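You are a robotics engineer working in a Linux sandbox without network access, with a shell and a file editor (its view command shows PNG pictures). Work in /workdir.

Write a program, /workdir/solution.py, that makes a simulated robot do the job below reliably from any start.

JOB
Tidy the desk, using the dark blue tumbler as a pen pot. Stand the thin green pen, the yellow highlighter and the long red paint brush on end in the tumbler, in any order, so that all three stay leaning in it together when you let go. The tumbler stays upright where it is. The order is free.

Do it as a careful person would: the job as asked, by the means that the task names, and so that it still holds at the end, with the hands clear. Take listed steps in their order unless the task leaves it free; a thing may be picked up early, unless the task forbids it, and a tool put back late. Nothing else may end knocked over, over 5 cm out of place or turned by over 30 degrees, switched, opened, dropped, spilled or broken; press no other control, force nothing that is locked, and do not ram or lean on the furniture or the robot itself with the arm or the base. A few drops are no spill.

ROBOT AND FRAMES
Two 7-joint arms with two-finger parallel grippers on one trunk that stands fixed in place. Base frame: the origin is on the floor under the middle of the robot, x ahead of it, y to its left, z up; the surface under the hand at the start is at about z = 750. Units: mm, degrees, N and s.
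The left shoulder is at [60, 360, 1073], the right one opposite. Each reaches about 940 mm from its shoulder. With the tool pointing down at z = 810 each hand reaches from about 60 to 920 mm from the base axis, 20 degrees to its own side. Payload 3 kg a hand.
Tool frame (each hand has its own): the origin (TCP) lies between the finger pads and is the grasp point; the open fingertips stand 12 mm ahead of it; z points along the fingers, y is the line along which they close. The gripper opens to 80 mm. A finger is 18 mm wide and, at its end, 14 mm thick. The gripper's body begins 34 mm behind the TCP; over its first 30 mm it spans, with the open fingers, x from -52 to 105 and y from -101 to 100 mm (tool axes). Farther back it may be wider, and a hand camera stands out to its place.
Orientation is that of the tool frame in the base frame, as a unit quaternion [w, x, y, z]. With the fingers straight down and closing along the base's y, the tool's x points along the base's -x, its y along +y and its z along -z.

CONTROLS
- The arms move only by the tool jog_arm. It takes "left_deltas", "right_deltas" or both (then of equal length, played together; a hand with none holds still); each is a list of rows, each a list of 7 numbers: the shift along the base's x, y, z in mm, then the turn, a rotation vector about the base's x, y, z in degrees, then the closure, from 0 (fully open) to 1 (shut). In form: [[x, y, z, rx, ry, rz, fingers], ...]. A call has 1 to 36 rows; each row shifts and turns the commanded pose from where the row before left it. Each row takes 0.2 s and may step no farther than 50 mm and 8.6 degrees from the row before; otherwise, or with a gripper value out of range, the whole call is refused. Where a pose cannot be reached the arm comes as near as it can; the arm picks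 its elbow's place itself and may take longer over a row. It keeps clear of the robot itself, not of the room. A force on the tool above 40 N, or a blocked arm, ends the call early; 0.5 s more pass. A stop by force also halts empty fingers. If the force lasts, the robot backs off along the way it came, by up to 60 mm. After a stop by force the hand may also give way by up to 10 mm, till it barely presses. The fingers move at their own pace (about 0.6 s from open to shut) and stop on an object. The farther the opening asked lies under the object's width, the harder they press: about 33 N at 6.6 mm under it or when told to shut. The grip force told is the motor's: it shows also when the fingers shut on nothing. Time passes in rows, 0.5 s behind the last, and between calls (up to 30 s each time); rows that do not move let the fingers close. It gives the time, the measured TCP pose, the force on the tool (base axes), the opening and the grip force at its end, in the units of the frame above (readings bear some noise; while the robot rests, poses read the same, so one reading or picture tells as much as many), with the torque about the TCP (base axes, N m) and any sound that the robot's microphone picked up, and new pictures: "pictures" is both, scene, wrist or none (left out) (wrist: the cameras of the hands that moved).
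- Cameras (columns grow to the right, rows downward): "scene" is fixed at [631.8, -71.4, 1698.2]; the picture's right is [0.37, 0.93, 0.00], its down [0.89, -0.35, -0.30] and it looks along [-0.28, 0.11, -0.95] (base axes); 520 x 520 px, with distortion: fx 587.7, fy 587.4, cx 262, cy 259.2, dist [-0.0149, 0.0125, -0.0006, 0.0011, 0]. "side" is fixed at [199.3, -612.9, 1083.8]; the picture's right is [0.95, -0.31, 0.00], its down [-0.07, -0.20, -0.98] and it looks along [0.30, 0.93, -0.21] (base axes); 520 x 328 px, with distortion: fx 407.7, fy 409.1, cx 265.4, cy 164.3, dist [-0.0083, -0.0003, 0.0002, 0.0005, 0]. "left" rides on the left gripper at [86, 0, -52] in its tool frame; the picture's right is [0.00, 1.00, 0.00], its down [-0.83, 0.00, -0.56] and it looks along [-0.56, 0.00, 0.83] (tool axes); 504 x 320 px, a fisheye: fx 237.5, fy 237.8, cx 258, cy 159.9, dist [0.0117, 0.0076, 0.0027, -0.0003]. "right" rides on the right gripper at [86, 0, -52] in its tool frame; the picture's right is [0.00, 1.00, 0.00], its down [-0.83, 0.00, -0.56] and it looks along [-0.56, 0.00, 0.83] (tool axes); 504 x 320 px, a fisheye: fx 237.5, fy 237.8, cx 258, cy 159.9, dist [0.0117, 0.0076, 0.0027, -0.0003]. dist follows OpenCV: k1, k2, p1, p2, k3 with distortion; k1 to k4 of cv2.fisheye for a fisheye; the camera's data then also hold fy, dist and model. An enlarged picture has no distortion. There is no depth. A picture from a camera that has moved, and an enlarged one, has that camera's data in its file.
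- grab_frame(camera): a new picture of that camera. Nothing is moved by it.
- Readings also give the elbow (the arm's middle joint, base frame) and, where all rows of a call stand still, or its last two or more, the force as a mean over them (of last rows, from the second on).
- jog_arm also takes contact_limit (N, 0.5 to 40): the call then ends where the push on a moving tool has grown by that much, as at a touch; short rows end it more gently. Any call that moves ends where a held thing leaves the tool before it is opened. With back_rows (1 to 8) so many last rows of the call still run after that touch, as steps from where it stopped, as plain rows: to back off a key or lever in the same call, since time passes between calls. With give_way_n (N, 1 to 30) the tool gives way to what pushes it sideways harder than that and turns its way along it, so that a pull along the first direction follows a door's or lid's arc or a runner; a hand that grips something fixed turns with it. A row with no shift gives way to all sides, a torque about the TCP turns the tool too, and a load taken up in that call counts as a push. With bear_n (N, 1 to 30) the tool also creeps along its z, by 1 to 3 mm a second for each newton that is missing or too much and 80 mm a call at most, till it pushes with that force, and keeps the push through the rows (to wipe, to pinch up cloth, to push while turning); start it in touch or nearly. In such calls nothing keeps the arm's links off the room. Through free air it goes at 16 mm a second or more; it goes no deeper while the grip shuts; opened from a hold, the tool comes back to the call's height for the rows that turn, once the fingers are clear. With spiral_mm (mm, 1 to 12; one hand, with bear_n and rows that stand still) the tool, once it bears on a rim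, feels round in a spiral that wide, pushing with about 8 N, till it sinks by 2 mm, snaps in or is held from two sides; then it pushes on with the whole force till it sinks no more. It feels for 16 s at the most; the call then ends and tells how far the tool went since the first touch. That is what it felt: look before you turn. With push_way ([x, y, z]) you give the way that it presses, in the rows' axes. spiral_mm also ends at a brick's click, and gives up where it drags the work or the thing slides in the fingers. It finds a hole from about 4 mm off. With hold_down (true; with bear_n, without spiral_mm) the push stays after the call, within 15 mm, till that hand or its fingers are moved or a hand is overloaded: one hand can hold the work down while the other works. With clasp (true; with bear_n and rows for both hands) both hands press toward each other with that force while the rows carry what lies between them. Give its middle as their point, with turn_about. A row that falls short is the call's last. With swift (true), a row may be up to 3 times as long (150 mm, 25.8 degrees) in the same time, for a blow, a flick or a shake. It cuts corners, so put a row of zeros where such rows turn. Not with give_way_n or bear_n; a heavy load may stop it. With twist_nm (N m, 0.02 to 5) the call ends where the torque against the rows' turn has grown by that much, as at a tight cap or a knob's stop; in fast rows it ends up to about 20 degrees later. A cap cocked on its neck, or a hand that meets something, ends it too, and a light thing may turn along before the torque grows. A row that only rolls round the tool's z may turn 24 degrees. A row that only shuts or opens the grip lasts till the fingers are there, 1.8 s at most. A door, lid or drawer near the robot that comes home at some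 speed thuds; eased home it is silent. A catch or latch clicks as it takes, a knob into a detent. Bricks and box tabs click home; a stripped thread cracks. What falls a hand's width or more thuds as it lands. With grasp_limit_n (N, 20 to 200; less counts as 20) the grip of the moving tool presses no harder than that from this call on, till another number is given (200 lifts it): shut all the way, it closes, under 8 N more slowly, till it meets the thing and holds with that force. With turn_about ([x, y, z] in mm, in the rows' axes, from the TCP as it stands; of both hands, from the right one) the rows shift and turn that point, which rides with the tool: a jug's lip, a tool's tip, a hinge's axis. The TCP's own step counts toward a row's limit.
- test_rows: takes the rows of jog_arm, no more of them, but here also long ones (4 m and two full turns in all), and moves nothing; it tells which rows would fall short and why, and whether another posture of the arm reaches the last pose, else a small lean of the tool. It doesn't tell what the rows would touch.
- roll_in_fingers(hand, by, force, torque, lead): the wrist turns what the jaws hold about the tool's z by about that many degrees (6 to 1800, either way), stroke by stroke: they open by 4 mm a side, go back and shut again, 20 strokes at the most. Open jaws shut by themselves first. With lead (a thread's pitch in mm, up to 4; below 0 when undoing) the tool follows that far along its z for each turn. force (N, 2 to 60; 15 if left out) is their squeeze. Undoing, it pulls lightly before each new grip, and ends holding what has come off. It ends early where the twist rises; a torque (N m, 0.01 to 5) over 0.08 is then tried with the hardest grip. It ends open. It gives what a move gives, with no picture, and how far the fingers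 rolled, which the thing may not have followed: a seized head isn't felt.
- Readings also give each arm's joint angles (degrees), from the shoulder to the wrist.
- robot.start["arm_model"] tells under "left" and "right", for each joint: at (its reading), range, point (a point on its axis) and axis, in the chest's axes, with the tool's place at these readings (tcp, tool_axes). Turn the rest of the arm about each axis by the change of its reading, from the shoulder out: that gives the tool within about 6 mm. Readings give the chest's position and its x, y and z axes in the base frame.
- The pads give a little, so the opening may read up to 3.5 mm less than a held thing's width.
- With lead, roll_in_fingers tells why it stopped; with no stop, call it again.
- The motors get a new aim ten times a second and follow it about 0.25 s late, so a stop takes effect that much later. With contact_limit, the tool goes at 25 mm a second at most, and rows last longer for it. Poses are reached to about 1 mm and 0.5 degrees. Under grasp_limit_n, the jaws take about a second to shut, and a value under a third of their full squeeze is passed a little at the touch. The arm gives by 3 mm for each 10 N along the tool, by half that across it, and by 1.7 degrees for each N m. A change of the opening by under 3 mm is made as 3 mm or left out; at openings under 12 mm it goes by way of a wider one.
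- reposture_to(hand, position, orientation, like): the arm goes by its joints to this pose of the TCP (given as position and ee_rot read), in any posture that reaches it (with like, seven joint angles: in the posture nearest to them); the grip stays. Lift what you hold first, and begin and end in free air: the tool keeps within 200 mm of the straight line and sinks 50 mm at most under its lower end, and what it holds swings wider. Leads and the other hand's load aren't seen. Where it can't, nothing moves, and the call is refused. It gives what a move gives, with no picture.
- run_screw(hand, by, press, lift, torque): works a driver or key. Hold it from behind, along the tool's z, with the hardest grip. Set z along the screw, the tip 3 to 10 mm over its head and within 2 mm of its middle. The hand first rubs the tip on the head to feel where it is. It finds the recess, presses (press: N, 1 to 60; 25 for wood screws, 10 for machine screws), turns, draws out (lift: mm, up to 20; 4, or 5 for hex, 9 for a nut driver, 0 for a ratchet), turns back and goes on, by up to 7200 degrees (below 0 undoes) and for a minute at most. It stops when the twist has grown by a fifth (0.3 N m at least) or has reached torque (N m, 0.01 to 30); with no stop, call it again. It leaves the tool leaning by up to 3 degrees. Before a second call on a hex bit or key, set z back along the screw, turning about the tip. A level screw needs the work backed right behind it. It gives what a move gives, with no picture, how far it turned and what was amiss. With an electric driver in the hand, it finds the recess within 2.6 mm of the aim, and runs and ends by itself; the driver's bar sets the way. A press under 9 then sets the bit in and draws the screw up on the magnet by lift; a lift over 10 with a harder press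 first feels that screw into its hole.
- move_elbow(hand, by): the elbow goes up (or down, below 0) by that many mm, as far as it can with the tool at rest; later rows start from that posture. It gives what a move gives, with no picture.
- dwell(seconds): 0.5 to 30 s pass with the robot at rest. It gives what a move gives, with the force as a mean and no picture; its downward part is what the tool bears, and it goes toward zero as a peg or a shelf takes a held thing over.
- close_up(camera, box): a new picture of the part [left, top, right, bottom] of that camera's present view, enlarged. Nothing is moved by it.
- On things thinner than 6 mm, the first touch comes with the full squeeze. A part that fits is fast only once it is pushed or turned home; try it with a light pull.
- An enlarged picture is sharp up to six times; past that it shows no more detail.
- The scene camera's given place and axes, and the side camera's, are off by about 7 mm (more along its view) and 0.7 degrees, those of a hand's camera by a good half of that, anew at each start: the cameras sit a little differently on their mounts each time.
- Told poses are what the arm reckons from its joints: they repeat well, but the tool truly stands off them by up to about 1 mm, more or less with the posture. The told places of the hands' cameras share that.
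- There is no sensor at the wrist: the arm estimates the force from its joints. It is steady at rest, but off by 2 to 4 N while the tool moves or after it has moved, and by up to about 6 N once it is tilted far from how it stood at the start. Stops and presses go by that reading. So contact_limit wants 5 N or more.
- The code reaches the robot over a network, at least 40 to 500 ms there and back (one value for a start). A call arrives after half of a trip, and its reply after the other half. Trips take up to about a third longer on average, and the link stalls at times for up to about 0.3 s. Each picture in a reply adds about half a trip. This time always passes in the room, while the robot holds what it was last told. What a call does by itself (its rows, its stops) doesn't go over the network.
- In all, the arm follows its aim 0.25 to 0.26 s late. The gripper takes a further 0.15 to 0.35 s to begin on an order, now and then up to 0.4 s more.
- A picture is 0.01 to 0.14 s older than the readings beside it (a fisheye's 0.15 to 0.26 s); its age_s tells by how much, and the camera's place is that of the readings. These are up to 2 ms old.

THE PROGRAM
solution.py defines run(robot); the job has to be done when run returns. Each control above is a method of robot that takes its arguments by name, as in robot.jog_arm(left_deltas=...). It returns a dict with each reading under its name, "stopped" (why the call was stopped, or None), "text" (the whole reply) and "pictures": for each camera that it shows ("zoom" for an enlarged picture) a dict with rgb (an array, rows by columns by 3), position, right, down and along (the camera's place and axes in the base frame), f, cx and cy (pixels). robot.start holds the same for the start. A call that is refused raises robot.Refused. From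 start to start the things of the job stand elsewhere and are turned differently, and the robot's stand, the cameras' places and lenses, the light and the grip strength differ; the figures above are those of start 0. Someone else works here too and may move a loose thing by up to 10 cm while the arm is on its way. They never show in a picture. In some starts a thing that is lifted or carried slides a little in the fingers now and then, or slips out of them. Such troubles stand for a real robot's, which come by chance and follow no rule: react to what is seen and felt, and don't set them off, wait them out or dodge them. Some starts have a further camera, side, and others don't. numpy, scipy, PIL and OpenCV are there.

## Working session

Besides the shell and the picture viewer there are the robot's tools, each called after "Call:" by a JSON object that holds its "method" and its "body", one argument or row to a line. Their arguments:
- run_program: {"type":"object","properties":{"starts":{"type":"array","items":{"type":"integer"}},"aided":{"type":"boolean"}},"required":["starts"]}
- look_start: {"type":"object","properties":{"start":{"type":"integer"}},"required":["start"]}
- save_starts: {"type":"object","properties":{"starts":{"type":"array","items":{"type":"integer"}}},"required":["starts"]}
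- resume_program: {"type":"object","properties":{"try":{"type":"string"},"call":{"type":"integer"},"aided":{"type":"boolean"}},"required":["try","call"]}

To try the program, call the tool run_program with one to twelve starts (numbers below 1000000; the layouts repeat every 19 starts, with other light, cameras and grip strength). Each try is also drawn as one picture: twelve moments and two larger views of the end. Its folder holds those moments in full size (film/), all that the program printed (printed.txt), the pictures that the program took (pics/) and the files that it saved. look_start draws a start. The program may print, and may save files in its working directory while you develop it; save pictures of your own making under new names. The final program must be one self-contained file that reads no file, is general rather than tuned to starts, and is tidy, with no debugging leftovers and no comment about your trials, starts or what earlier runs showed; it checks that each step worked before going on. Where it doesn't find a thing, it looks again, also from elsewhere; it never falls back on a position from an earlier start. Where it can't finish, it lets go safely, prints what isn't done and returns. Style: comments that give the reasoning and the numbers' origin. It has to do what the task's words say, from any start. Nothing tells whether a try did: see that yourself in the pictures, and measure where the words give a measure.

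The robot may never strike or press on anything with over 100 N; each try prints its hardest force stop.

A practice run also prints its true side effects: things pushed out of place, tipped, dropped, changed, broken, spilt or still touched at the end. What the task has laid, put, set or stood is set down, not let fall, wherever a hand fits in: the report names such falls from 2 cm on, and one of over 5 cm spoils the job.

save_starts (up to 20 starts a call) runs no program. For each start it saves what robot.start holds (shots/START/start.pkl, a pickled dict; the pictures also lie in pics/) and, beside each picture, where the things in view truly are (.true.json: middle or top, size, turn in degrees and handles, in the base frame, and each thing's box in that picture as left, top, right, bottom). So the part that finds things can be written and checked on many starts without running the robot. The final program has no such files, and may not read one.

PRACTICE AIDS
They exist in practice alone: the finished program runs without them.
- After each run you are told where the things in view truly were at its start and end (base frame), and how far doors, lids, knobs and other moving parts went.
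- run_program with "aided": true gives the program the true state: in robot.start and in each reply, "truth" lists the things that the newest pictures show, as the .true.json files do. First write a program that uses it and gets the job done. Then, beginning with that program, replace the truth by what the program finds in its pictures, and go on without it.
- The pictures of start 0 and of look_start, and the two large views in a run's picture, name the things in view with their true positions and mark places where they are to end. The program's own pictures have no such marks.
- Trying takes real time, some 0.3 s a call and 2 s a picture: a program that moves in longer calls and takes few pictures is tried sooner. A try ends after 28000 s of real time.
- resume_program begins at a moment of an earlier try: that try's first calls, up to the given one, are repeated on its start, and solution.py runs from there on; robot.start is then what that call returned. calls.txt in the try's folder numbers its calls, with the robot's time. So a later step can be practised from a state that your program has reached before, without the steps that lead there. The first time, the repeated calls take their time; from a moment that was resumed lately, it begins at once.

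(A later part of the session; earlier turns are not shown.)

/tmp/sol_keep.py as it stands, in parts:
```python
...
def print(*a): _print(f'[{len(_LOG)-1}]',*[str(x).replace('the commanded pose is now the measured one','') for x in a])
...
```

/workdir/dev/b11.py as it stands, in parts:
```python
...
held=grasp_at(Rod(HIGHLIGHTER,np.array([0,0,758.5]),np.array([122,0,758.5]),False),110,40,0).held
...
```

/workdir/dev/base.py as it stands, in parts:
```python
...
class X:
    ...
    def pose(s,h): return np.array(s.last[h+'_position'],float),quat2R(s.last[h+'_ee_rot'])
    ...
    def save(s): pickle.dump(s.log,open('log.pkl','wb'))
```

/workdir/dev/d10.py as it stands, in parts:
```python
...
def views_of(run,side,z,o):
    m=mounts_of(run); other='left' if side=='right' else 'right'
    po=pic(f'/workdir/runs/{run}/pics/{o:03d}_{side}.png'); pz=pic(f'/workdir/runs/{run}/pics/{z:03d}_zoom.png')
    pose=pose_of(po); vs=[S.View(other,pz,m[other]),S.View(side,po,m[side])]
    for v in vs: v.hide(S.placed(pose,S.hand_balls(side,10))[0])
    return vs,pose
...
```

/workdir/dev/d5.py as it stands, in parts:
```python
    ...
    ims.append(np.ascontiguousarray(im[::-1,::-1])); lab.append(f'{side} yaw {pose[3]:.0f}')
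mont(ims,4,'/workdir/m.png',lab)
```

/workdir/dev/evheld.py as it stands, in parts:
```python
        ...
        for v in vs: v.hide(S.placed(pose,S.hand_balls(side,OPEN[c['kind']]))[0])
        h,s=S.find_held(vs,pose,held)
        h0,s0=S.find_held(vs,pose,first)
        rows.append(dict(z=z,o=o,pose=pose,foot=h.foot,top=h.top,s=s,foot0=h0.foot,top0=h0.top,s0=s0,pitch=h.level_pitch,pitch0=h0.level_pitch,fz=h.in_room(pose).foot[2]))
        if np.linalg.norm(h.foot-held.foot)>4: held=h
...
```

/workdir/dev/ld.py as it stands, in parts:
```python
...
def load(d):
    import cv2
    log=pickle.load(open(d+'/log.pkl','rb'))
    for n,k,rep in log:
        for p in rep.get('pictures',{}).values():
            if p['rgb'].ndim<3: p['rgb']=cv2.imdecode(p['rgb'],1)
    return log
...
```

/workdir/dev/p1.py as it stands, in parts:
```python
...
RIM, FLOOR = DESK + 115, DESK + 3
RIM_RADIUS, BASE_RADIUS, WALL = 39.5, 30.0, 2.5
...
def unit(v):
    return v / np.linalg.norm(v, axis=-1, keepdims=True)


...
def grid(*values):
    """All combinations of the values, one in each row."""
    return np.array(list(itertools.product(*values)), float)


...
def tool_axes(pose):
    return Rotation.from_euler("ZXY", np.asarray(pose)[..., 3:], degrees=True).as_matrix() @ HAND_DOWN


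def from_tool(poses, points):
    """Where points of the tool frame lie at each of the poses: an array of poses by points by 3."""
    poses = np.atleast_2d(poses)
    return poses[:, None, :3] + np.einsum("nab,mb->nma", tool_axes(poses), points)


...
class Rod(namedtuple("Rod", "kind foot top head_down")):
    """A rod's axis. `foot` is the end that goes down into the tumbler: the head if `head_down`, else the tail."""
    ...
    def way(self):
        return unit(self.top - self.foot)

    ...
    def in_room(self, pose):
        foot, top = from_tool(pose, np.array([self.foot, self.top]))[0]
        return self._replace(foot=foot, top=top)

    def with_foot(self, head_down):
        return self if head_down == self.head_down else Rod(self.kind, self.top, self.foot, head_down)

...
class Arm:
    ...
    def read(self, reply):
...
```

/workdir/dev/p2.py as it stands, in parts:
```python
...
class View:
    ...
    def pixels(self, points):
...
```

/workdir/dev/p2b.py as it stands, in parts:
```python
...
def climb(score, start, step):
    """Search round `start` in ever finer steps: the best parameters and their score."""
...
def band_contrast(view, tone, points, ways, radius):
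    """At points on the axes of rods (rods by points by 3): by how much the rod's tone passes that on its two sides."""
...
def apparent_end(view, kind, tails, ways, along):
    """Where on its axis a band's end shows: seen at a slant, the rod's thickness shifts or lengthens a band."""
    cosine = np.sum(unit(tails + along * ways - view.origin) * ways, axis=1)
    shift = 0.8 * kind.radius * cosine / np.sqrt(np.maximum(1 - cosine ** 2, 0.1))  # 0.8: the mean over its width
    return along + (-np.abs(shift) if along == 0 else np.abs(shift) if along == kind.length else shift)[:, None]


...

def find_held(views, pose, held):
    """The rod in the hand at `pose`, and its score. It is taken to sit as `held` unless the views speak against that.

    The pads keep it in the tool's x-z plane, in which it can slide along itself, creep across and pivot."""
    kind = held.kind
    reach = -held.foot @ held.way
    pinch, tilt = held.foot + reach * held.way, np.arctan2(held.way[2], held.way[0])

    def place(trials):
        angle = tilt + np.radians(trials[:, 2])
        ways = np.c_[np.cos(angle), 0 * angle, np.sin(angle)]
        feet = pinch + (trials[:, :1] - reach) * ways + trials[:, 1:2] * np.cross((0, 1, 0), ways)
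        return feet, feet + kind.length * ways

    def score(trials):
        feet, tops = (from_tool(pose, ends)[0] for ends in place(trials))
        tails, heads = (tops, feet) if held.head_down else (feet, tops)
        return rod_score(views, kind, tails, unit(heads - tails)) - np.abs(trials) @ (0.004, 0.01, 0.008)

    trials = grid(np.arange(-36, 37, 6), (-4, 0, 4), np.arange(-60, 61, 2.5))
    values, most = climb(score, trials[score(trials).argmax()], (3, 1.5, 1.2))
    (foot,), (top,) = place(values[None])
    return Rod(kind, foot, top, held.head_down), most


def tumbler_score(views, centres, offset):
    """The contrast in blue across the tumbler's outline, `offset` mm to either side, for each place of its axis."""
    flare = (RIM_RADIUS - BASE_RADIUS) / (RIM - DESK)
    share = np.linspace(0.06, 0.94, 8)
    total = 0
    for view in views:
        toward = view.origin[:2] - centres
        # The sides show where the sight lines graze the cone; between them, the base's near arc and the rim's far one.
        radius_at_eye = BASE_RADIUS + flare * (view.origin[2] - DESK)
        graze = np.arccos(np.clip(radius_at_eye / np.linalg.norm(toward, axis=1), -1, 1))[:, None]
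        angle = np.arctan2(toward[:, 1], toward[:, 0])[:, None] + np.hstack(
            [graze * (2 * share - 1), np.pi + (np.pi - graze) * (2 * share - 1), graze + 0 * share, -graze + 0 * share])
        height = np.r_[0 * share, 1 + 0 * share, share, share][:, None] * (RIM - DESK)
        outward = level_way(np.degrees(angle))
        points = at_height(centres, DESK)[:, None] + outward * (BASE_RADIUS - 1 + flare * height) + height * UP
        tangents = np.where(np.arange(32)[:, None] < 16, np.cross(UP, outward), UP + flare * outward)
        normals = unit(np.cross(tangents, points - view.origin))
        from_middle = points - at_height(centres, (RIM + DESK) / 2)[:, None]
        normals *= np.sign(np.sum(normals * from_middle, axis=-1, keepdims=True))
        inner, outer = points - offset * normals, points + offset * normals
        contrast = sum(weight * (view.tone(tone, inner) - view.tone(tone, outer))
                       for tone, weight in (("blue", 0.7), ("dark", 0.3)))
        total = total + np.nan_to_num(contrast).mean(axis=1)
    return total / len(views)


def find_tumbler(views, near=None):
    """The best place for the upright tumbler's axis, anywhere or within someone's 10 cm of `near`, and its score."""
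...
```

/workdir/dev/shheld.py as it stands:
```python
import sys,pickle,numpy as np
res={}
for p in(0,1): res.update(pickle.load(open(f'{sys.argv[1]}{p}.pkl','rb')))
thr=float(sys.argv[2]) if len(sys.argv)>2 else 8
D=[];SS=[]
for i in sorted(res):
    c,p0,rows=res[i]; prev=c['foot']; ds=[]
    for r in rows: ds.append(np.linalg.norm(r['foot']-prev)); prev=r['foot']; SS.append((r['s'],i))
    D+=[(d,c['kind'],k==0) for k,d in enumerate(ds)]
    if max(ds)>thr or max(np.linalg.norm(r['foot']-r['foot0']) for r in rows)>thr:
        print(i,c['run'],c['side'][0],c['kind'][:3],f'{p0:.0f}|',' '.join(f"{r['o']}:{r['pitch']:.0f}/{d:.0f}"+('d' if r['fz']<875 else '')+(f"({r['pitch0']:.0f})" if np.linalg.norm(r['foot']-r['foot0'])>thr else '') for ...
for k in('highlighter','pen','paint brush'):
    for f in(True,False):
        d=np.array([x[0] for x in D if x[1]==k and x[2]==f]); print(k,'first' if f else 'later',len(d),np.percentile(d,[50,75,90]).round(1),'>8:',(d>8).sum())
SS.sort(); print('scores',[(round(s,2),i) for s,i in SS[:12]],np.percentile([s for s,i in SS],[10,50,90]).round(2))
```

```bash
cd /workdir; mkdir -p dev/old5; cp dev/p[1-4]*.py dev/old5/; cat dev/build.sh; python3 - <<'EOF'
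import re
s=open('/workdir/dev/p2b.py').read()
a=s.index('def find_held('); b=s.index('def tumbler_score(')
new='''def over_the_wall(view, points, tumbler):
    """Which of the points the tumbler does not hide within itself."""
    sight = view.origin - points
    at_rim = points[..., :2] + sight[..., :2] * ((RIM - points[..., 2]) / sight[..., 2])[..., None]
    outside = (points[..., 2] > RIM) | (np.linalg.norm(points[..., :2] - tumbler, axis=-1) > RIM_RADIUS)
    return outside | (np.linalg.norm(at_rim - tumbler, axis=-1) < RIM_RADIUS - 4)


def find_held(views, pose, held, tumbler):
    """The rod in the hand at `pose`, and its score. It is taken to sit as `held` unless the views speak against that.

    The pads keep it in the tool's x-z plane, in which it can slide along itself, creep across and pivot. Both
    cameras may lie about in that plane, and then only the ends of the paint tell. So each stretch counts by its
    size in the picture, as much against a fit where the paint is missing as for it where it shows."""
    kind = held.kind
    begin, end, tone, _ = kind.bands[0]
    reach = -held.foot @ held.way
    pinch, tilt = held.foot + reach * held.way, np.arctan2(held.way[2], held.way[0])

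    def place(trials):
        angle = tilt + np.radians(trials[:, 2])
        ways = np.c_[np.cos(angle), 0 * angle, np.sin(angle)]
        feet = pinch + (trials[:, :1] - reach) * ways + trials[:, 1:2] * np.cross((0, 1, 0), ways)
        return feet, feet + kind.length * ways

    def score(trials):
        feet, tops = (from_tool(pose, ends)[0] for ends in place(trials))
        tails, heads = (tops, feet) if held.head_down else (feet, tops)
        ways, total = unit(heads - tails), -np.abs(trials) @ PRIOR
        for view in views:
            first, last = (apparent_end(view, kind, tails, ways, along) for along in (begin, end))
            edges = tails[:, None] + (first + (last - first) * np.linspace(0, 1, COUNT + 1))[..., None] * ways[:, None]
            points = (edges[:, 1:] + edges[:, :-1]) / 2
            angles = np.linalg.norm(np.diff(unit(edges - view.origin), axis=1), axis=-1)
            sizes = angles * np.linalg.norm(pose[:3] - view.origin) * over_the_wall(view, points, tumbler)
            paint = np.clip(band_contrast(view, tone, points, ways, kind.radius) / CLEAR, 0, 1)
            total = total + np.nansum(sizes * (2 * paint - 1), axis=1)
        return total

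    trials = grid(np.arange(-36, 37, 6), (-4, 0, 4), np.arange(-60, 61, 2.5))
    values, most = climb(score, trials[score(trials).argmax()], (3, 1.5, 1.2))
    (foot,), (top,) = place(values[None])
    return Rod(kind, foot, top, held.head_down), most


import os
PRIOR=eval(os.environ.get('PRIOR','(0.3,0.8,0.5)')); CLEAR=float(os.environ.get('CLEAR',0.6)); COUNT=int(os.environ.get('COUNT',40))
'''
open('/tmp/p2b_new.py','w').write(s[:a]+new+s[b:])
EOF
cat dev/p1.py dev/p2.py /tmp/p2b_new.py dev/p3.py dev/p4.py > /tmp/sol_new.py
python3 - <<'EOF'
s=open('/workdir/dev/evheld.py').read()
s=s.replace("        h,s=S.find_held(vs,pose,held)\n        h0,s0=S.find_held(vs,pose,first)\n","""        cf=f"/tmp/tum_{c['run']}_{z}.npy"
        if not os.path.exists(cf): np.save(cf,S.find_tumbler(vs[:1],pose[:2])[0])
        ex=(np.load(cf),) if 'tumbler' in S.find_held.__code__.co_varnames+S.find_held.__code__.co_cellvars else ()
        h,s=S.find_held(vs,pose,held,*ex)
        h0,s0=S.find_held(vs,pose,first,*ex) if held is not first else (h,s)
""")
open('/workdir/dev/evheld.py','w').write(s)
EOF
export OMP_NUM_THREADS=1; time (python3 dev/evheld.py /tmp/sol_new.py /tmp/n1 0 & python3 dev/evheld.py /tmp/sol_new.py /tmp/n1 1; wait); python3 dev/shheld.py /tmp/n1
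```

```text
#!/bin/bash
cd /workdir; cat dev/p1.py dev/p2.py dev/p2b.py dev/p3.py dev/p4.py > solution.py
[ "$1" = rec ] && cat dev/rec.py >> solution.py
python3 -c "import ast;ast.parse(open('solution.py').read())"; wc -l solution.py
3 010_start12 r hig 40| 112:48/18 117:47/4 123:48/3d
8 010_start13 l pai 40| 248:41/8 253:41/0 259:41/3d
10 010_start16 r pen 40| 270:40/39d 275:40/1d
13 010_start17 r pen 40| 141:40/39d 146:40/2d
15 010_start4 r hig 40| 119:44/8 124:44/0 130:44/2d
49 013_start1907 l hig 40| 114:54/30 120:55/2 125:54/3d
51 013_start1907 l pai 20| 293:19/3 298:18/17d
59 015_start1910 r pen 40| 223:47/16 229:47/0 235:46/0d
73 015_start1917 r pai 40| 381:48/21 388:48/1 393:49/3d
77 015_start1922 l hig 39| 145:43/8 151:43/0 157:44/1d
90 016_start3803 r pen 40| 163:39/1 169:40/2 176:38/3 181:36/4d 189:42/13 195:42/1 200:42/2d
91 016_start3803 l pai 40| 303:40/8 309:40/1 315:40/0d
94 016_start3804 l pai 20| 350:23/10 356:20/9 363:19/0 368:20/3d
108 016_start3809 l pai 40| 397:36/10 404:36/0 409:36/0d
114 019_start5710 l pai 40| 284:42/9d 291:42/1d 297:40/4d
124 019_start5714 r hig 40| 100:49/24 108:49/0 114:49/0d
131 019_start5716 r pen 39| 297:39/2 302:43/10d
144 020_start5701 r pai 40| 337:45/12 344:45/2 350:45/2d
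147 020_start5702 l pai 39| 307:45/14 314:45/2 319:45/2d
160 020_start5706 r pai 40| 316:41/3 321:40/2d 329:40/1 335:41/1 343:40/1 349:36/12 358:37/1(39) 364:36/1d 372:37/1 377:36/2d
highlighter first 57 [1.7 3.6 7.3] >8: 5
highlighter later 98 [1.3 2.2 3. ] >8: 0
pen first 55 [2.  3.  5.2] >8: 3
pen later 96 [1.  2.2 3.6] >8: 2
paint brush first 55 [3.1 5.7 8.8] >8: 8
paint brush later 98 [1.7 2.7 3.5] >8: 3
scores [(np.float64(63.61), 134), (np.float64(65.41), 137), (np.float64(68.64), 137), (np.float64(71.28), 134), (np.float64(82.3), 90), (np.float64(83.83), 149), (np.float64(84.93), 146), (np.float64(85.39), 90), (np.float64(87.38), 90), (np.float64(87.64), 90), (np.float64(87.99), 146), (np.float64(90.32), 84)] [105.52 155.62 212.28]
real	1m3.523s
user	1m55.542s
sys	0m9.146s
```

```bash
cd /workdir; cat > dev/ovheld.py <<'EOF'
import sys,os; sys.path.insert(0,'/workdir/dev')
from d10 import *
KN={k.name:k for k in S.KINDS}
R2=[]
for n in sys.argv[1:3]:
    res={}
    for p in(0,1): res.update(pickle.load(open(f'{n}{p}.pkl','rb')))
    R2.append(res)
tiles=[]
for a in sys.argv[3:]:
    i,o=map(int,a.split(':')); c=R2[0][i][0]; kind=KN[c['kind']]
    rows=[[r for r in res[i][2] if r['o']==o][0] for res in R2]
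    vs,pose=views_of(c['run'],c['side'],rows[0]['z'],o); ims=[]
    for v in vs:
        K=2; im=cv2.resize(v.rgb,None,fx=K,fy=K,interpolation=cv2.INTER_CUBIC); allp=[]
        for r,col,sg in zip(rows,((255,0,255),(0,255,255)),(1,-1)):
            rod=S.Rod(kind,r['foot'],r['top'],c['head_down']).in_room(pose).with_foot(False); tail,way=rod.foot,rod.way
            b,e=kind.bands[0][:2]
            pts=np.array([tail+S.apparent_end(v,kind,tail[None],way[None],al)[0,0]*way for al in(b,e)]+[tail,rod.top])
            px=(v.pixels(pts)+0.5)*K; allp+=list(px)
            cv2.line(im,tuple(px[2].astype(int).tolist()),tuple(px[3].astype(int).tolist()),col,1)
            for p in px[:2]: cv2.line(im,(int(p[0]),int(p[1])),(int(p[0]+sg*50),int(p[1])),col,1)
        cx,cy=np.mean(allp,0).astype(int); im=np.pad(im,((300,300),(150,150),(0,0))); cx=np.clip(cx,0,1008); cy=np.clip(cy,300,v.rgb.shape[0]*K-300)
        ims.append(im[cy:cy+600,cx+30:cx+270])
    t=np.hstack(ims).copy(); cv2.putText(t,a,(5,20),0,0.7,(255,255,0),2); tiles.append(t)
while len(tiles)%4: tiles.append(tiles[0]*0)
Image.fromarray(np.vstack([np.hstack(tiles[k:k+4]) for k in range(0,len(tiles),4)])).save('/workdir/m.png')
EOF
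python3 dev/ovheld.py /tmp/old /tmp/n1 29:270 50:237 51:298 131:302 160:316 160:349 90:189 153:278
```

```text
(no output)
```

View /workdir/m.png

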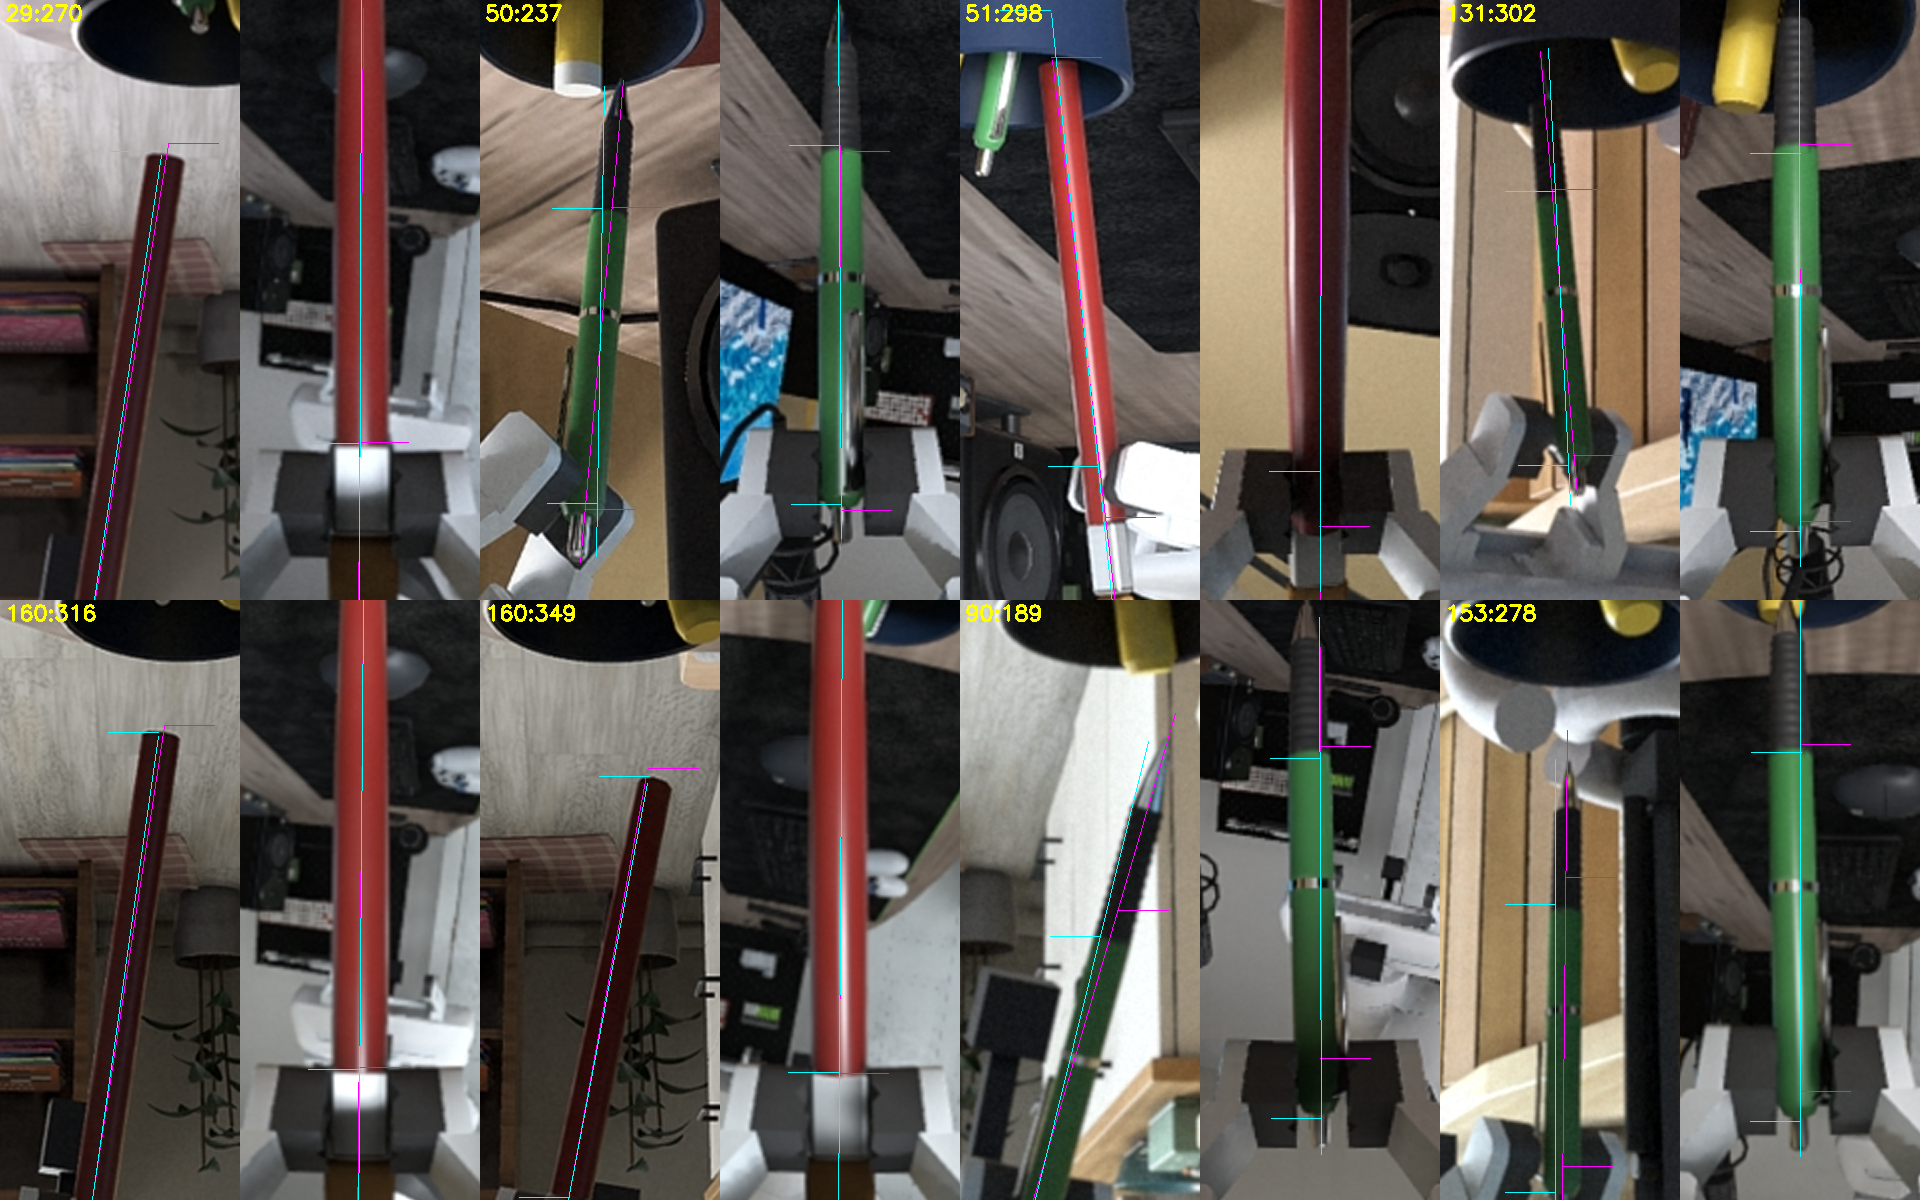

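```bash
cd /workdir; cat > dev/prheld.py <<'EOF'
import sys,os; os.environ['SOL']='/tmp/sol_new.py'; sys.path.insert(0,'/workdir/dev')
from d10 import *
np.set_printoptions(precision=1,suppress=True,linewidth=250)
KN={k.name:k for k in S.KINDS}
R2=[]
for n in sys.argv[1:3]:
    res={}
    for p in(0,1): res.update(pickle.load(open(f'{n}{p}.pkl','rb')))
    R2.append(res)
for a in sys.argv[3:]:
    i,o=map(int,a.split(':')); c=R2[0][i][0]; kind=KN[c['kind']]
    rows=[[r for r in res[i][2] if r['o']==o][0] for res in R2]
    vs,pose=views_of(c['run'],c['side'],rows[0]['z'],o); T=np.load(f"/tmp/tum_{c['run']}_{rows[0]['z']}.npy")
    for v in vs:
        for r,nm in zip(rows,'AB'):
            rod=S.Rod(kind,r['foot'],r['top'],c['head_down']).in_room(pose).with_foot(False); tail,way=rod.foot,rod.way
            b,e,tone,_=kind.bands[0]; pts=tail+np.linspace(b,e,30)[:,None]*way
            k=S.band_contrast(v,tone,pts[None],way[None],kind.radius)[0]; sh=S.over_the_wall(v,pts,T)
            print(a,v.camera,nm,' '.join('.' if np.isnan(x) else ('%d'%round(10*x))+('' if s else 'h') for x,s in zip(k,sh)))
EOF
python3 dev/prheld.py /tmp/old /tmp/n1 51:298 131:302 50:237 160:316 160:349 94:350 94:356
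```

```text
51:298 right A 9 11 11 12 12 11 12 13 12 12 12 13 12 13 13 12 12 12 12 12 12 12 12 11 11 . . . . .
51:298 right B 0h 0h 0h 5 13 13 13 13 13 13 13 13 13 13 13 13 13 13 13 12 12 12 12 12 12 12 11 11 . .
51:298 left A . . . . . . . 12 13 12 13 12 11 9 7 7 7 6 6 6 6 6 6 6 7 8 . . . .
51:298 left B . . . . . . . . . . . 13 11 12 11 12 9 8 7 6 7 6 5 6 6 6 7 7 8 .
131:302 left A . . . . . . . 13 13 13 13 13 14 14 13 14 13 13 2 13 14 13 13 13 14 13 13 13 13 6
131:302 left B . . . . . . . . 9 10 11 11 12 12 13 13 14 14 6 6 13 13 12 12 11 11 10 10 10 8
131:302 right A . . . . . . . . 12 10 11 11 10 11 12 12 12 11 4 12 12 12 12 12 12 12 13 13 14 13
131:302 right B . . . . . . . . 9 10 11 11 11 10 11 12 12 12 3 11 12 12 12 12 12 11 12 13 14 14
50:237 left A . . . . . . 13 13 13 13 13 14 14 14 14 14 14 14 8 12 13 14 14 14 14 14 14 14 14 13
50:237 left B . . . . . 9 9 9 9 9 9 11 11 11 13 14 14 14 6 13 14 14 14 14 13 12 12 11 10 10
50:237 right A . . . . . . . 6 6 4 3 4 6 7 8 8 13 14 9 13 14 14 14 14 14 14 14 14 14 14
50:237 right B . . . . . . . 6 5 4 3 5 5 8 8 8 13 14 5 14 14 14 14 14 14 13 14 14 14 13
160:316 left A 0 11 12 10 11 11 11 11 10 11 11 11 13 13 10 10 11 10 10 10 10 11 . . . . . . . .
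160:316 left B 10 11 11 11 10 11 11 11 9 9 9 10 10 11 9 10 10 9 10 8 9 9 . . . . . . . .
160:316 right A 13 13 13 13 14 14 14 14 14 14 14 14 14 14 14 14 14 14 14 14 14 14 14 14 13 13 12 11 11 .
160:316 right B . . . . 14 14 14 14 14 14 14 14 14 14 14 14 14 14 14 14 14 14 14 14 13 13 12 11 11 .
160:349 left A 0 7 7 8 8 9 8 8 10 10 9 10 10 9 9 9 10 10 10 11 11 11 12 11 12 11 11 . . .
160:349 left B 7 7 8 9 9 9 9 9 10 10 10 10 10 10 11 10 11 11 12 12 12 12 13 12 13 11 12 . . .
160:349 right A . . . . . 14 14 14 14 14 14 14 14 14 14 14 13 13 12 12 11 11 11 11 11 11 12 12 13 .
160:349 right B . . . . . . 14 14 14 14 14 14 14 14 14 14 14 13 13 12 12 11 11 11 11 11 12 12 12 .
94:350 right A 12 13 14 13 13 13 13 12 12 12 13 12 12 12 13 . . . . . . 12 . 11 12 . . . . .
94:350 right B 9 9 10 10 9 9 9 8 8 9 10 10 10 11 11 . . . . . . 11 11 11 11 . . . . .
94:350 left A . . . . . . 12 12 12 12 11 10 10 10 9 7 8 7 6 6 6 6 7 7 8 . . . . .
94:350 left B . . . . . 13 12 12 11 11 11 11 10 9 9 7 8 6 6 6 6 7 7 8 8 9 . . . .
94:356 right A 13 13 13 12 12 12 12 12 12 10 10 10 11 11 11 11 11 11 11 11 11 11 11 11 10 . . . . .
94:356 right B 9 11 12 11 9 9 10 9 8 7 6 6 6 9 9 9 9 9 9 9 9 10 9 10 9 10 . . . .
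94:356 left A . . . . . . 13 12 11 11 10 10 9 10 9 10 9 8 7 5 6 6 6 7 9 . . . . .
94:356 left B . . . . . . . 12 11 12 10 10 10 10 9 9 9 8 7 6 6 7 6 7 8 9 . . . .
```

```bash
cd /workdir; python3 dev/prheld.py /tmp/old /tmp/n1 $(python3 - <<'EOF'
import pickle
res={}
for p in(0,1): res.update(pickle.load(open(f'/tmp/n1{p}.pkl','rb')))
print(' '.join(f"{i}:{res[i][2][0]['o']}" for i in (134,137,146,84)))
EOF
) | grep ' B '
sed -i 's|paint = np.clip(band_contrast(view, tone, points, ways, kind.radius) / CLEAR, 0, 1)|paint = np.clip(band_contrast(view, tone, points, ways, kind.radius), 0, CAP)|; s|np.nansum(sizes \* (2 \* paint - 1), axis=1)|np.nansum(sizes * (paint - THR), axis=1)|; s|CLEAR=float(os.environ.get(.CLEAR.,0.6))|CAP=float(os.environ.get("CAP",1.4)); THR=float(os.environ.get("THR",0.5))|' /tmp/p2b_new.py
cat dev/p1.py dev/p2.py /tmp/p2b_new.py dev/p3.py dev/p4.py > /tmp/sol_new.py
export OMP_NUM_THREADS=1
ev(){ n=$1; shift; (env "$@" python3 dev/evheld.py /tmp/sol_new.py /tmp/$n 0 & env "$@" python3 dev/evheld.py /tmp/sol_new.py /tmp/$n 1; wait); echo "== $n $@"; python3 dev/shheld.py /tmp/$n | cut -c1-200; }
time ev n2 COUNT=100 CAP=1.4 THR=0.5 PRIOR=0.3,0.8,0.5
ev n3 COUNT=100 CAP=1.1 THR=0.5 PRIOR=0.2,0.6,0.35
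```

```text
134:167 left B 2 . . . . . . . . 7 8 8 8 8 8 10 12 10 3 12 12 13 13 13 13 14 14 14 13 5
134:167 right B . . . . . . . 11 9 8 8 7 7 6 6 5 4 3 2 3 2 1 1 1 2 2 3 3 3 4
137:264 left B . . . . . . . . 9 9 9 10 10 11 10 9 9 9 6 8 9 9 9 9 9 9 9 9 9 9
137:264 right B . . . . . . . . 13 12 11 11 10 10 10 9 8 8 3 4 2 2 1 1 1 1 1 1 2 2
146:214 right B . . . . . . . 12 13 14 14 14 14 14 14 14 14 14 13 9 14 14 14 14 14 14 13 9 9 9
146:214 left B . . . . . . . 3 4 2 2 1 1 2 6 9 9 1 9 10 10 9 10 9 9 9 9 9 8 2
84:172 left B . . . . . . . 9 10 11 10 10 9 10 11 9 8 8 9 5 8 7 7 7 7 7 6 6 6 7
84:172 right B . . . . . . . . 4 5 1 3 6 4 7 7 7 7 4 6 6 6 4 5 5 5 4 4 4 4
== n2 COUNT=100 CAP=1.4 THR=0.5 PRIOR=0.3,0.8,0.5
3 010_start12 r hig 40| 112:47/16 117:46/2 123:46/0d
10 010_start16 r pen 40| 270:39/39d 275:39/1d
13 010_start17 r pen 40| 141:40/40d 146:39/1d
15 010_start4 r hig 40| 119:45/10 124:45/1 130:45/0d
29 011_start25 r pai 40| 270:49/24 275:49/2 281:49/1d
49 013_start1907 l hig 40| 114:55/30 120:55/1 125:54/1d
50 013_start1907 r pen 40| 237:45/11 242:45/0 247:45/0d
59 015_start1910 r pen 40| 223:47/17 229:47/0 235:47/0d
71 015_start1917 r hig 40| 106:44/9 114:44/2 120:44/1d
73 015_start1917 r pai 40| 381:48/23 388:48/1 393:48/1d
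75 015_start1918 l pen 40| 273:24/34 278:24/0d(37) 285:24/0 291:24/0d(36)
77 015_start1922 l hig 39| 145:43/9 151:43/1 157:43/1d
84 016_start3801 r pen 40| 172:45/14 178:45/0 184:45/0d
90 016_start3803 r pen 40| 163:37/6 169:37/1 176:37/0 181:37/0d 189:46/19 195:49/15 200:49/0d
114 019_start5710 l pai 40| 284:43/10d 291:43/0d 297:43/1d
123 019_start5713 r pai 40| 288:33/22 296:39/17 302:39/1d
124 019_start5714 r hig 40| 100:52/27 108:52/1 114:52/0d
144 020_start5701 r pai 40| 337:46/15 344:46/0 350:46/0d
147 020_start5702 l pai 39| 307:44/11 314:44/2 319:44/2d
153 020_start5704 r pen 40| 278:42/11 286:42/1 291:42/1d
155 020_start5705 l hig 40| 98:44/9 105:44/0 111:44/1d
160 020_start5706 r pai 40| 316:45/14 321:45/2d 329:44/2 335:44/2 343:40/11 349:31/23 358:38/19 364:38/2d 372:39/1 377:38/3d
highlighter first 57 [2.4 4.7 8.6] >8: 7
highlighter later 98 [0.7 1.1 1.8] >8: 0
pen first 55 [ 2.9  4.2 11. ] >8: 7
pen later 96 [0.5 0.8 1.4] >8: 2
paint brush first 55 [ 2.3  5.5 10.6] >8: 7
paint brush later 98 [0.9 1.5 2.6] >8: 4
scores [(np.float64(5.46), 80), (np.float64(21.95), 148), (np.float64(23.97), 90), (np.float64(24.78), 148), (np.float64(25.56), 90), (np.float64(25.71), 149), (np.float64(25.76), 90), (np.float64(26.
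== n3 COUNT=100 CAP=1.1 THR=0.5 PRIOR=0.2,0.6,0.35
3 010_start12 r hig 40| 112:48/17 117:46/3 123:46/0d
10 010_start16 r pen 40| 270:40/39d 275:39/1d
13 010_start17 r pen 40| 141:40/40d 146:40/0d
15 010_start4 r hig 40| 119:45/10 124:45/0 130:45/0d
29 011_start25 r pai 40| 270:49/24 275:49/1 281:48/2d
49 013_start1907 l hig 40| 114:55/30 120:55/1 125:54/1d
50 013_start1907 r pen 40| 237:45/11 242:44/1 247:44/0d
59 015_start1910 r pen 40| 223:47/17 229:47/0 235:47/1d
71 015_start1917 r hig 40| 106:44/9 114:44/1 120:44/0d
73 015_start1917 r pai 40| 381:48/22 388:48/0 393:48/0d
75 015_start1918 l pen 40| 273:25/30 278:25/1d(35) 285:25/1 291:25/2d(35)
77 015_start1922 l hig 39| 145:43/8 151:43/0 157:43/1d
79 015_start1922 l pai 40| 321:44/9 327:44/1 333:44/1d
84 016_start3801 r pen 40| 172:45/12 178:46/1 184:45/1d
90 016_start3803 r pen 40| 163:37/6 169:37/1 176:37/0 181:37/0d 189:44/15 195:52/19 200:53/2d
108 016_start3809 l pai 40| 397:38/8 404:38/2 409:38/1d
114 019_start5710 l pai 40| 284:42/8d 291:42/0d 297:42/1d
123 019_start5713 r pai 40| 288:38/13 296:39/8 302:39/1d
124 019_start5714 r hig 40| 100:51/26 108:51/0 114:51/1d
137 019_start5718 r pen 30| 264:33/8 269:33/1d
144 020_start5701 r pai 40| 337:46/14 344:46/0 350:46/1d
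147 020_start5702 l pai 39| 307:45/13 314:45/1 319:45/3d
153 020_start5704 r pen 40| 278:43/9 286:43/0 291:43/0d
155 020_start5705 l hig 40| 98:44/9 105:44/0 111:44/1d
160 020_start5706 r pai 40| 316:45/15 321:45/1d 329:45/0(41) 335:45/0 343:41/12 349:31/26 358:38/18 364:38/3d 372:38/1 377:38/1d
highlighter first 57 [2.3 4.1 8.5] >8: 7
highlighter later 98 [0.8 1.2 1.9] >8: 0
pen first 55 [ 1.9  3.6 10.4] >8: 8
pen later 96 [0.8 1.2 1.8] >8: 2
paint brush first 55 [ 2.7  5.6 11.1] >8: 9
paint brush later 98 [1.2 1.6 2.8] >8: 4
scores [(np.float64(5.7), 80), (np.float64(18.41), 134), (np.float64(19.92), 134), (np.float64(22.03), 148), (np.float64(24.11), 90), (np.float64(24.13), 148), (np.float64(25.31), 149), (np.float64(25
real	2m23.308s
user	4m19.472s
sys	0m18.287s
```

```bash
cd /workdir; python3 - <<'EOF'
s=open('/tmp/p2b_new.py').read()
old=s[s.index("            paint = np.clip(band_contrast"):s.index("        return total\n\n    trials = grid(np.arange(-36")]
new='''            total = total + np.max([
                np.nansum(sizes * (np.clip(band_contrast(view, tone, points + off * tool_axes(pose)[:, 1], ways, kind.radius), 0, CAP) - THR), axis=1) - OFFPEN * abs(off)
                for off in OFFS], axis=0)
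'''
s=s.replace(old,new)+"OFFS=eval(os.environ.get('OFFS','(0,)')); OFFPEN=float(os.environ.get('OFFPEN',0))\n"
open('/tmp/p2b_new.py','w').write(s)
s=open('/workdir/dev/shheld.py').read()
s=s.replace("""f'{p0:.0f}|',""","""f'{p0:.0f}|',f"off{offp(c,rows[0]):.0f}",""").replace("D=[];SS=[]","""D=[];SS=[]
import json
def offp(c,r):
    p=np.array(json.load(open(f"/workdir/runs/{c['run']}/pics/{r['z']:03d}_zoom.json"))['position']); d=p-r['pose'][:3]
    return np.degrees(np.arcsin(abs(np.sin(np.arctan2(d[1],d[0])-np.radians(r['pose'][3])))))
print('off-plane',np.percentile([offp(c,rows[0]) for c,_,rows in res.values()],[10,25,50,75,90]).round())""").replace("(round(s,2),i)","(round(float(s),2),i)")
open('/workdir/dev/shheld.py','w').write(s)
EOF
cat dev/p1.py dev/p2.py /tmp/p2b_new.py dev/p3.py dev/p4.py > /tmp/sol_new.py
export OMP_NUM_THREADS=1
ev(){ n=$1; shift; (env "$@" python3 dev/evheld.py /tmp/sol_new.py /tmp/$n 0 & env "$@" python3 dev/evheld.py /tmp/sol_new.py /tmp/$n 1; wait); echo "== $n $@"; python3 dev/shheld.py /tmp/$n | cut -c1-200; }
time ev n4 COUNT=70 CAP=1.1 THR=0.4 PRIOR=0.2,0.6,0.35 OFFS=-2,0,2 OFFPEN=0.5
```

```text
== n4 COUNT=70 CAP=1.1 THR=0.4 PRIOR=0.2,0.6,0.35 OFFS=-2,0,2 OFFPEN=0.5
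off-plane [18. 32. 45. 57. 71.]
3 010_start12 r hig 40| off45 112:47/14 117:46/2 123:47/2d
10 010_start16 r pen 40| off19 270:40/39d 275:39/2d
13 010_start17 r pen 40| off79 141:40/40d 146:40/0d
15 010_start4 r hig 40| off49 119:45/10 124:44/0 130:45/1d
29 011_start25 r pai 40| off3 270:48/23 275:48/1 281:48/0d
49 013_start1907 l hig 40| off45 114:55/30 120:55/2 125:54/0d
50 013_start1907 r pen 40| off57 237:45/13 242:45/2 247:45/2d
59 015_start1910 r pen 40| off39 223:47/16 229:48/1 235:47/1d
71 015_start1917 r hig 40| off81 106:44/9 114:44/2 120:44/1d
73 015_start1917 r pai 40| off53 381:48/23 388:48/2 393:48/1d
77 015_start1922 l hig 39| off42 145:43/9 151:43/0 157:43/0d
79 015_start1922 l pai 40| off43 321:44/9 327:44/2 333:44/0d
90 016_start3803 r pen 40| off0 163:40/0 169:39/1 176:40/1 181:39/3d 189:47/19 195:45/5 200:44/2d
91 016_start3803 l pai 40| off28 303:42/8 309:42/4 315:42/1d
108 016_start3809 l pai 40| off52 397:37/9 404:37/1 409:37/1d
111 019_start5709 l pai 40| off54 353:44/9 361:44/0 366:44/1d
114 019_start5710 l pai 40| off42 284:42/9d 291:42/1d 297:43/3d
124 019_start5714 r hig 40| off49 100:52/25 108:52/1 114:52/1d
144 020_start5701 r pai 40| off37 337:46/14 344:46/0 350:46/1d
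147 020_start5702 l pai 39| off33 307:44/12 314:44/1 319:45/2d
155 020_start5705 l hig 40| off45 98:44/8 105:44/0 111:43/0d
160 020_start5706 r pai 40| off4 316:45/14 321:45/2d 329:45/2 335:45/0(41) 343:38/17 349:32/19 358:33/2(38) 364:33/3d(39) 372:32/3(38) 377:32/1d(38)
highlighter first 57 [1.7 3.8 8.4] >8: 7
highlighter later 98 [0.9 1.3 2.1] >8: 0
pen first 55 [1.5 2.1 3.6] >8: 4
pen later 96 [1.  1.6 2.1] >8: 1
paint brush first 55 [2.4 5.1 9.1] >8: 10
paint brush later 98 [1.4 2.1 3.3] >8: 2
scores [(30.09, 80), (38.48, 148), (40.5, 148), (44.62, 77), (44.63, 89), (47.18, 49), (51.53, 112), (51.81, 90), (52.42, 83), (53.97, 139), (55.4, 80), (55.54, 95)] [ 66.64  90.41 139.28]
real	3m53.181s
user	7m0.302s
sys	0m34.017s
```

```bash
cd /workdir; cat > /tmp/cmp.py <<'EOF'
import sys,pickle,numpy as np,json
def load(n):
    res={}
    for p in(0,1): res.update(pickle.load(open(f'/tmp/{n}{p}.pkl','rb')))
    return res
def offp(c,r):
    p=np.array(json.load(open(f"/workdir/runs/{c['run']}/pics/{r['z']:03d}_zoom.json"))['position']); d=p-r['pose'][:3]
    return np.degrees(np.arcsin(abs(np.sin(np.arctan2(d[1],d[0])-np.radians(r['pose'][3])))))
A={n:load(n) for n in sys.argv[1:]}; ref=A[sys.argv[1]]
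rows=[]
for i in ref:
    for k,r in enumerate(ref[i][2]):
        F=np.array([A[n][i][2][k]['foot'] for n in A]); rows.append((offp(ref[i][0],r),np.linalg.norm(F-np.median(F,0),axis=1),i,r['o']))
for lo,hi in((0,10),(10,20),(20,30),(30,45),(45,90)):
    D=np.array([r[1] for r in rows if lo<=r[0]<hi]); print(lo,hi,len(D),'p90',np.percentile(D,90,axis=0).round(1),'max',D.max(0).round())
print([(r[2],r[3],round(r[0]),r[1].round().tolist()) for r in rows if r[0]>=10 and r[1].max()>9])
EOF
python3 /tmp/cmp.py old n1 n2 n3 n4
```

```text
0 10 56 p90 [21.2 10.9  5.9  3.7  8.3] max [91. 23. 34. 30. 19.]
10 20 21 p90 [8.4 7.5 2.5 2.8 3.8] max [20. 17. 11. 14. 10.]
20 30 35 p90 [4.9 6.4 5.1 4.6 5.2] max [ 7. 10.  9.  8. 11.]
30 45 152 p90 [4.1 3.5 1.9 1.6 2.8] max [8. 8. 3. 4. 5.]
45 90 195 p90 [2.4 3.5 1.4 1.5 1.3] max [ 7. 15.  3.  3.  3.]
[(84, 172, 23, [0.0, 3.0, 9.0, 8.0, 6.0]), (84, 178, 23, [4.0, 7.0, 6.0, 6.0, 9.0]), (84, 184, 24, [0.0, 10.0, 3.0, 3.0, 11.0]), (90, 189, 11, [20.0, 8.0, 0.0, 3.0, 4.0]), (90, 195, 11, [13.0, 17.0, 8.0, 9.0, 10.0]), (90, 200, 11, [8.0, 17.0, 11.0, 14.0, 9.0]), (51, 298, 65, [0.0, 15.0, 1.0, 0.0, 0.0])]
```

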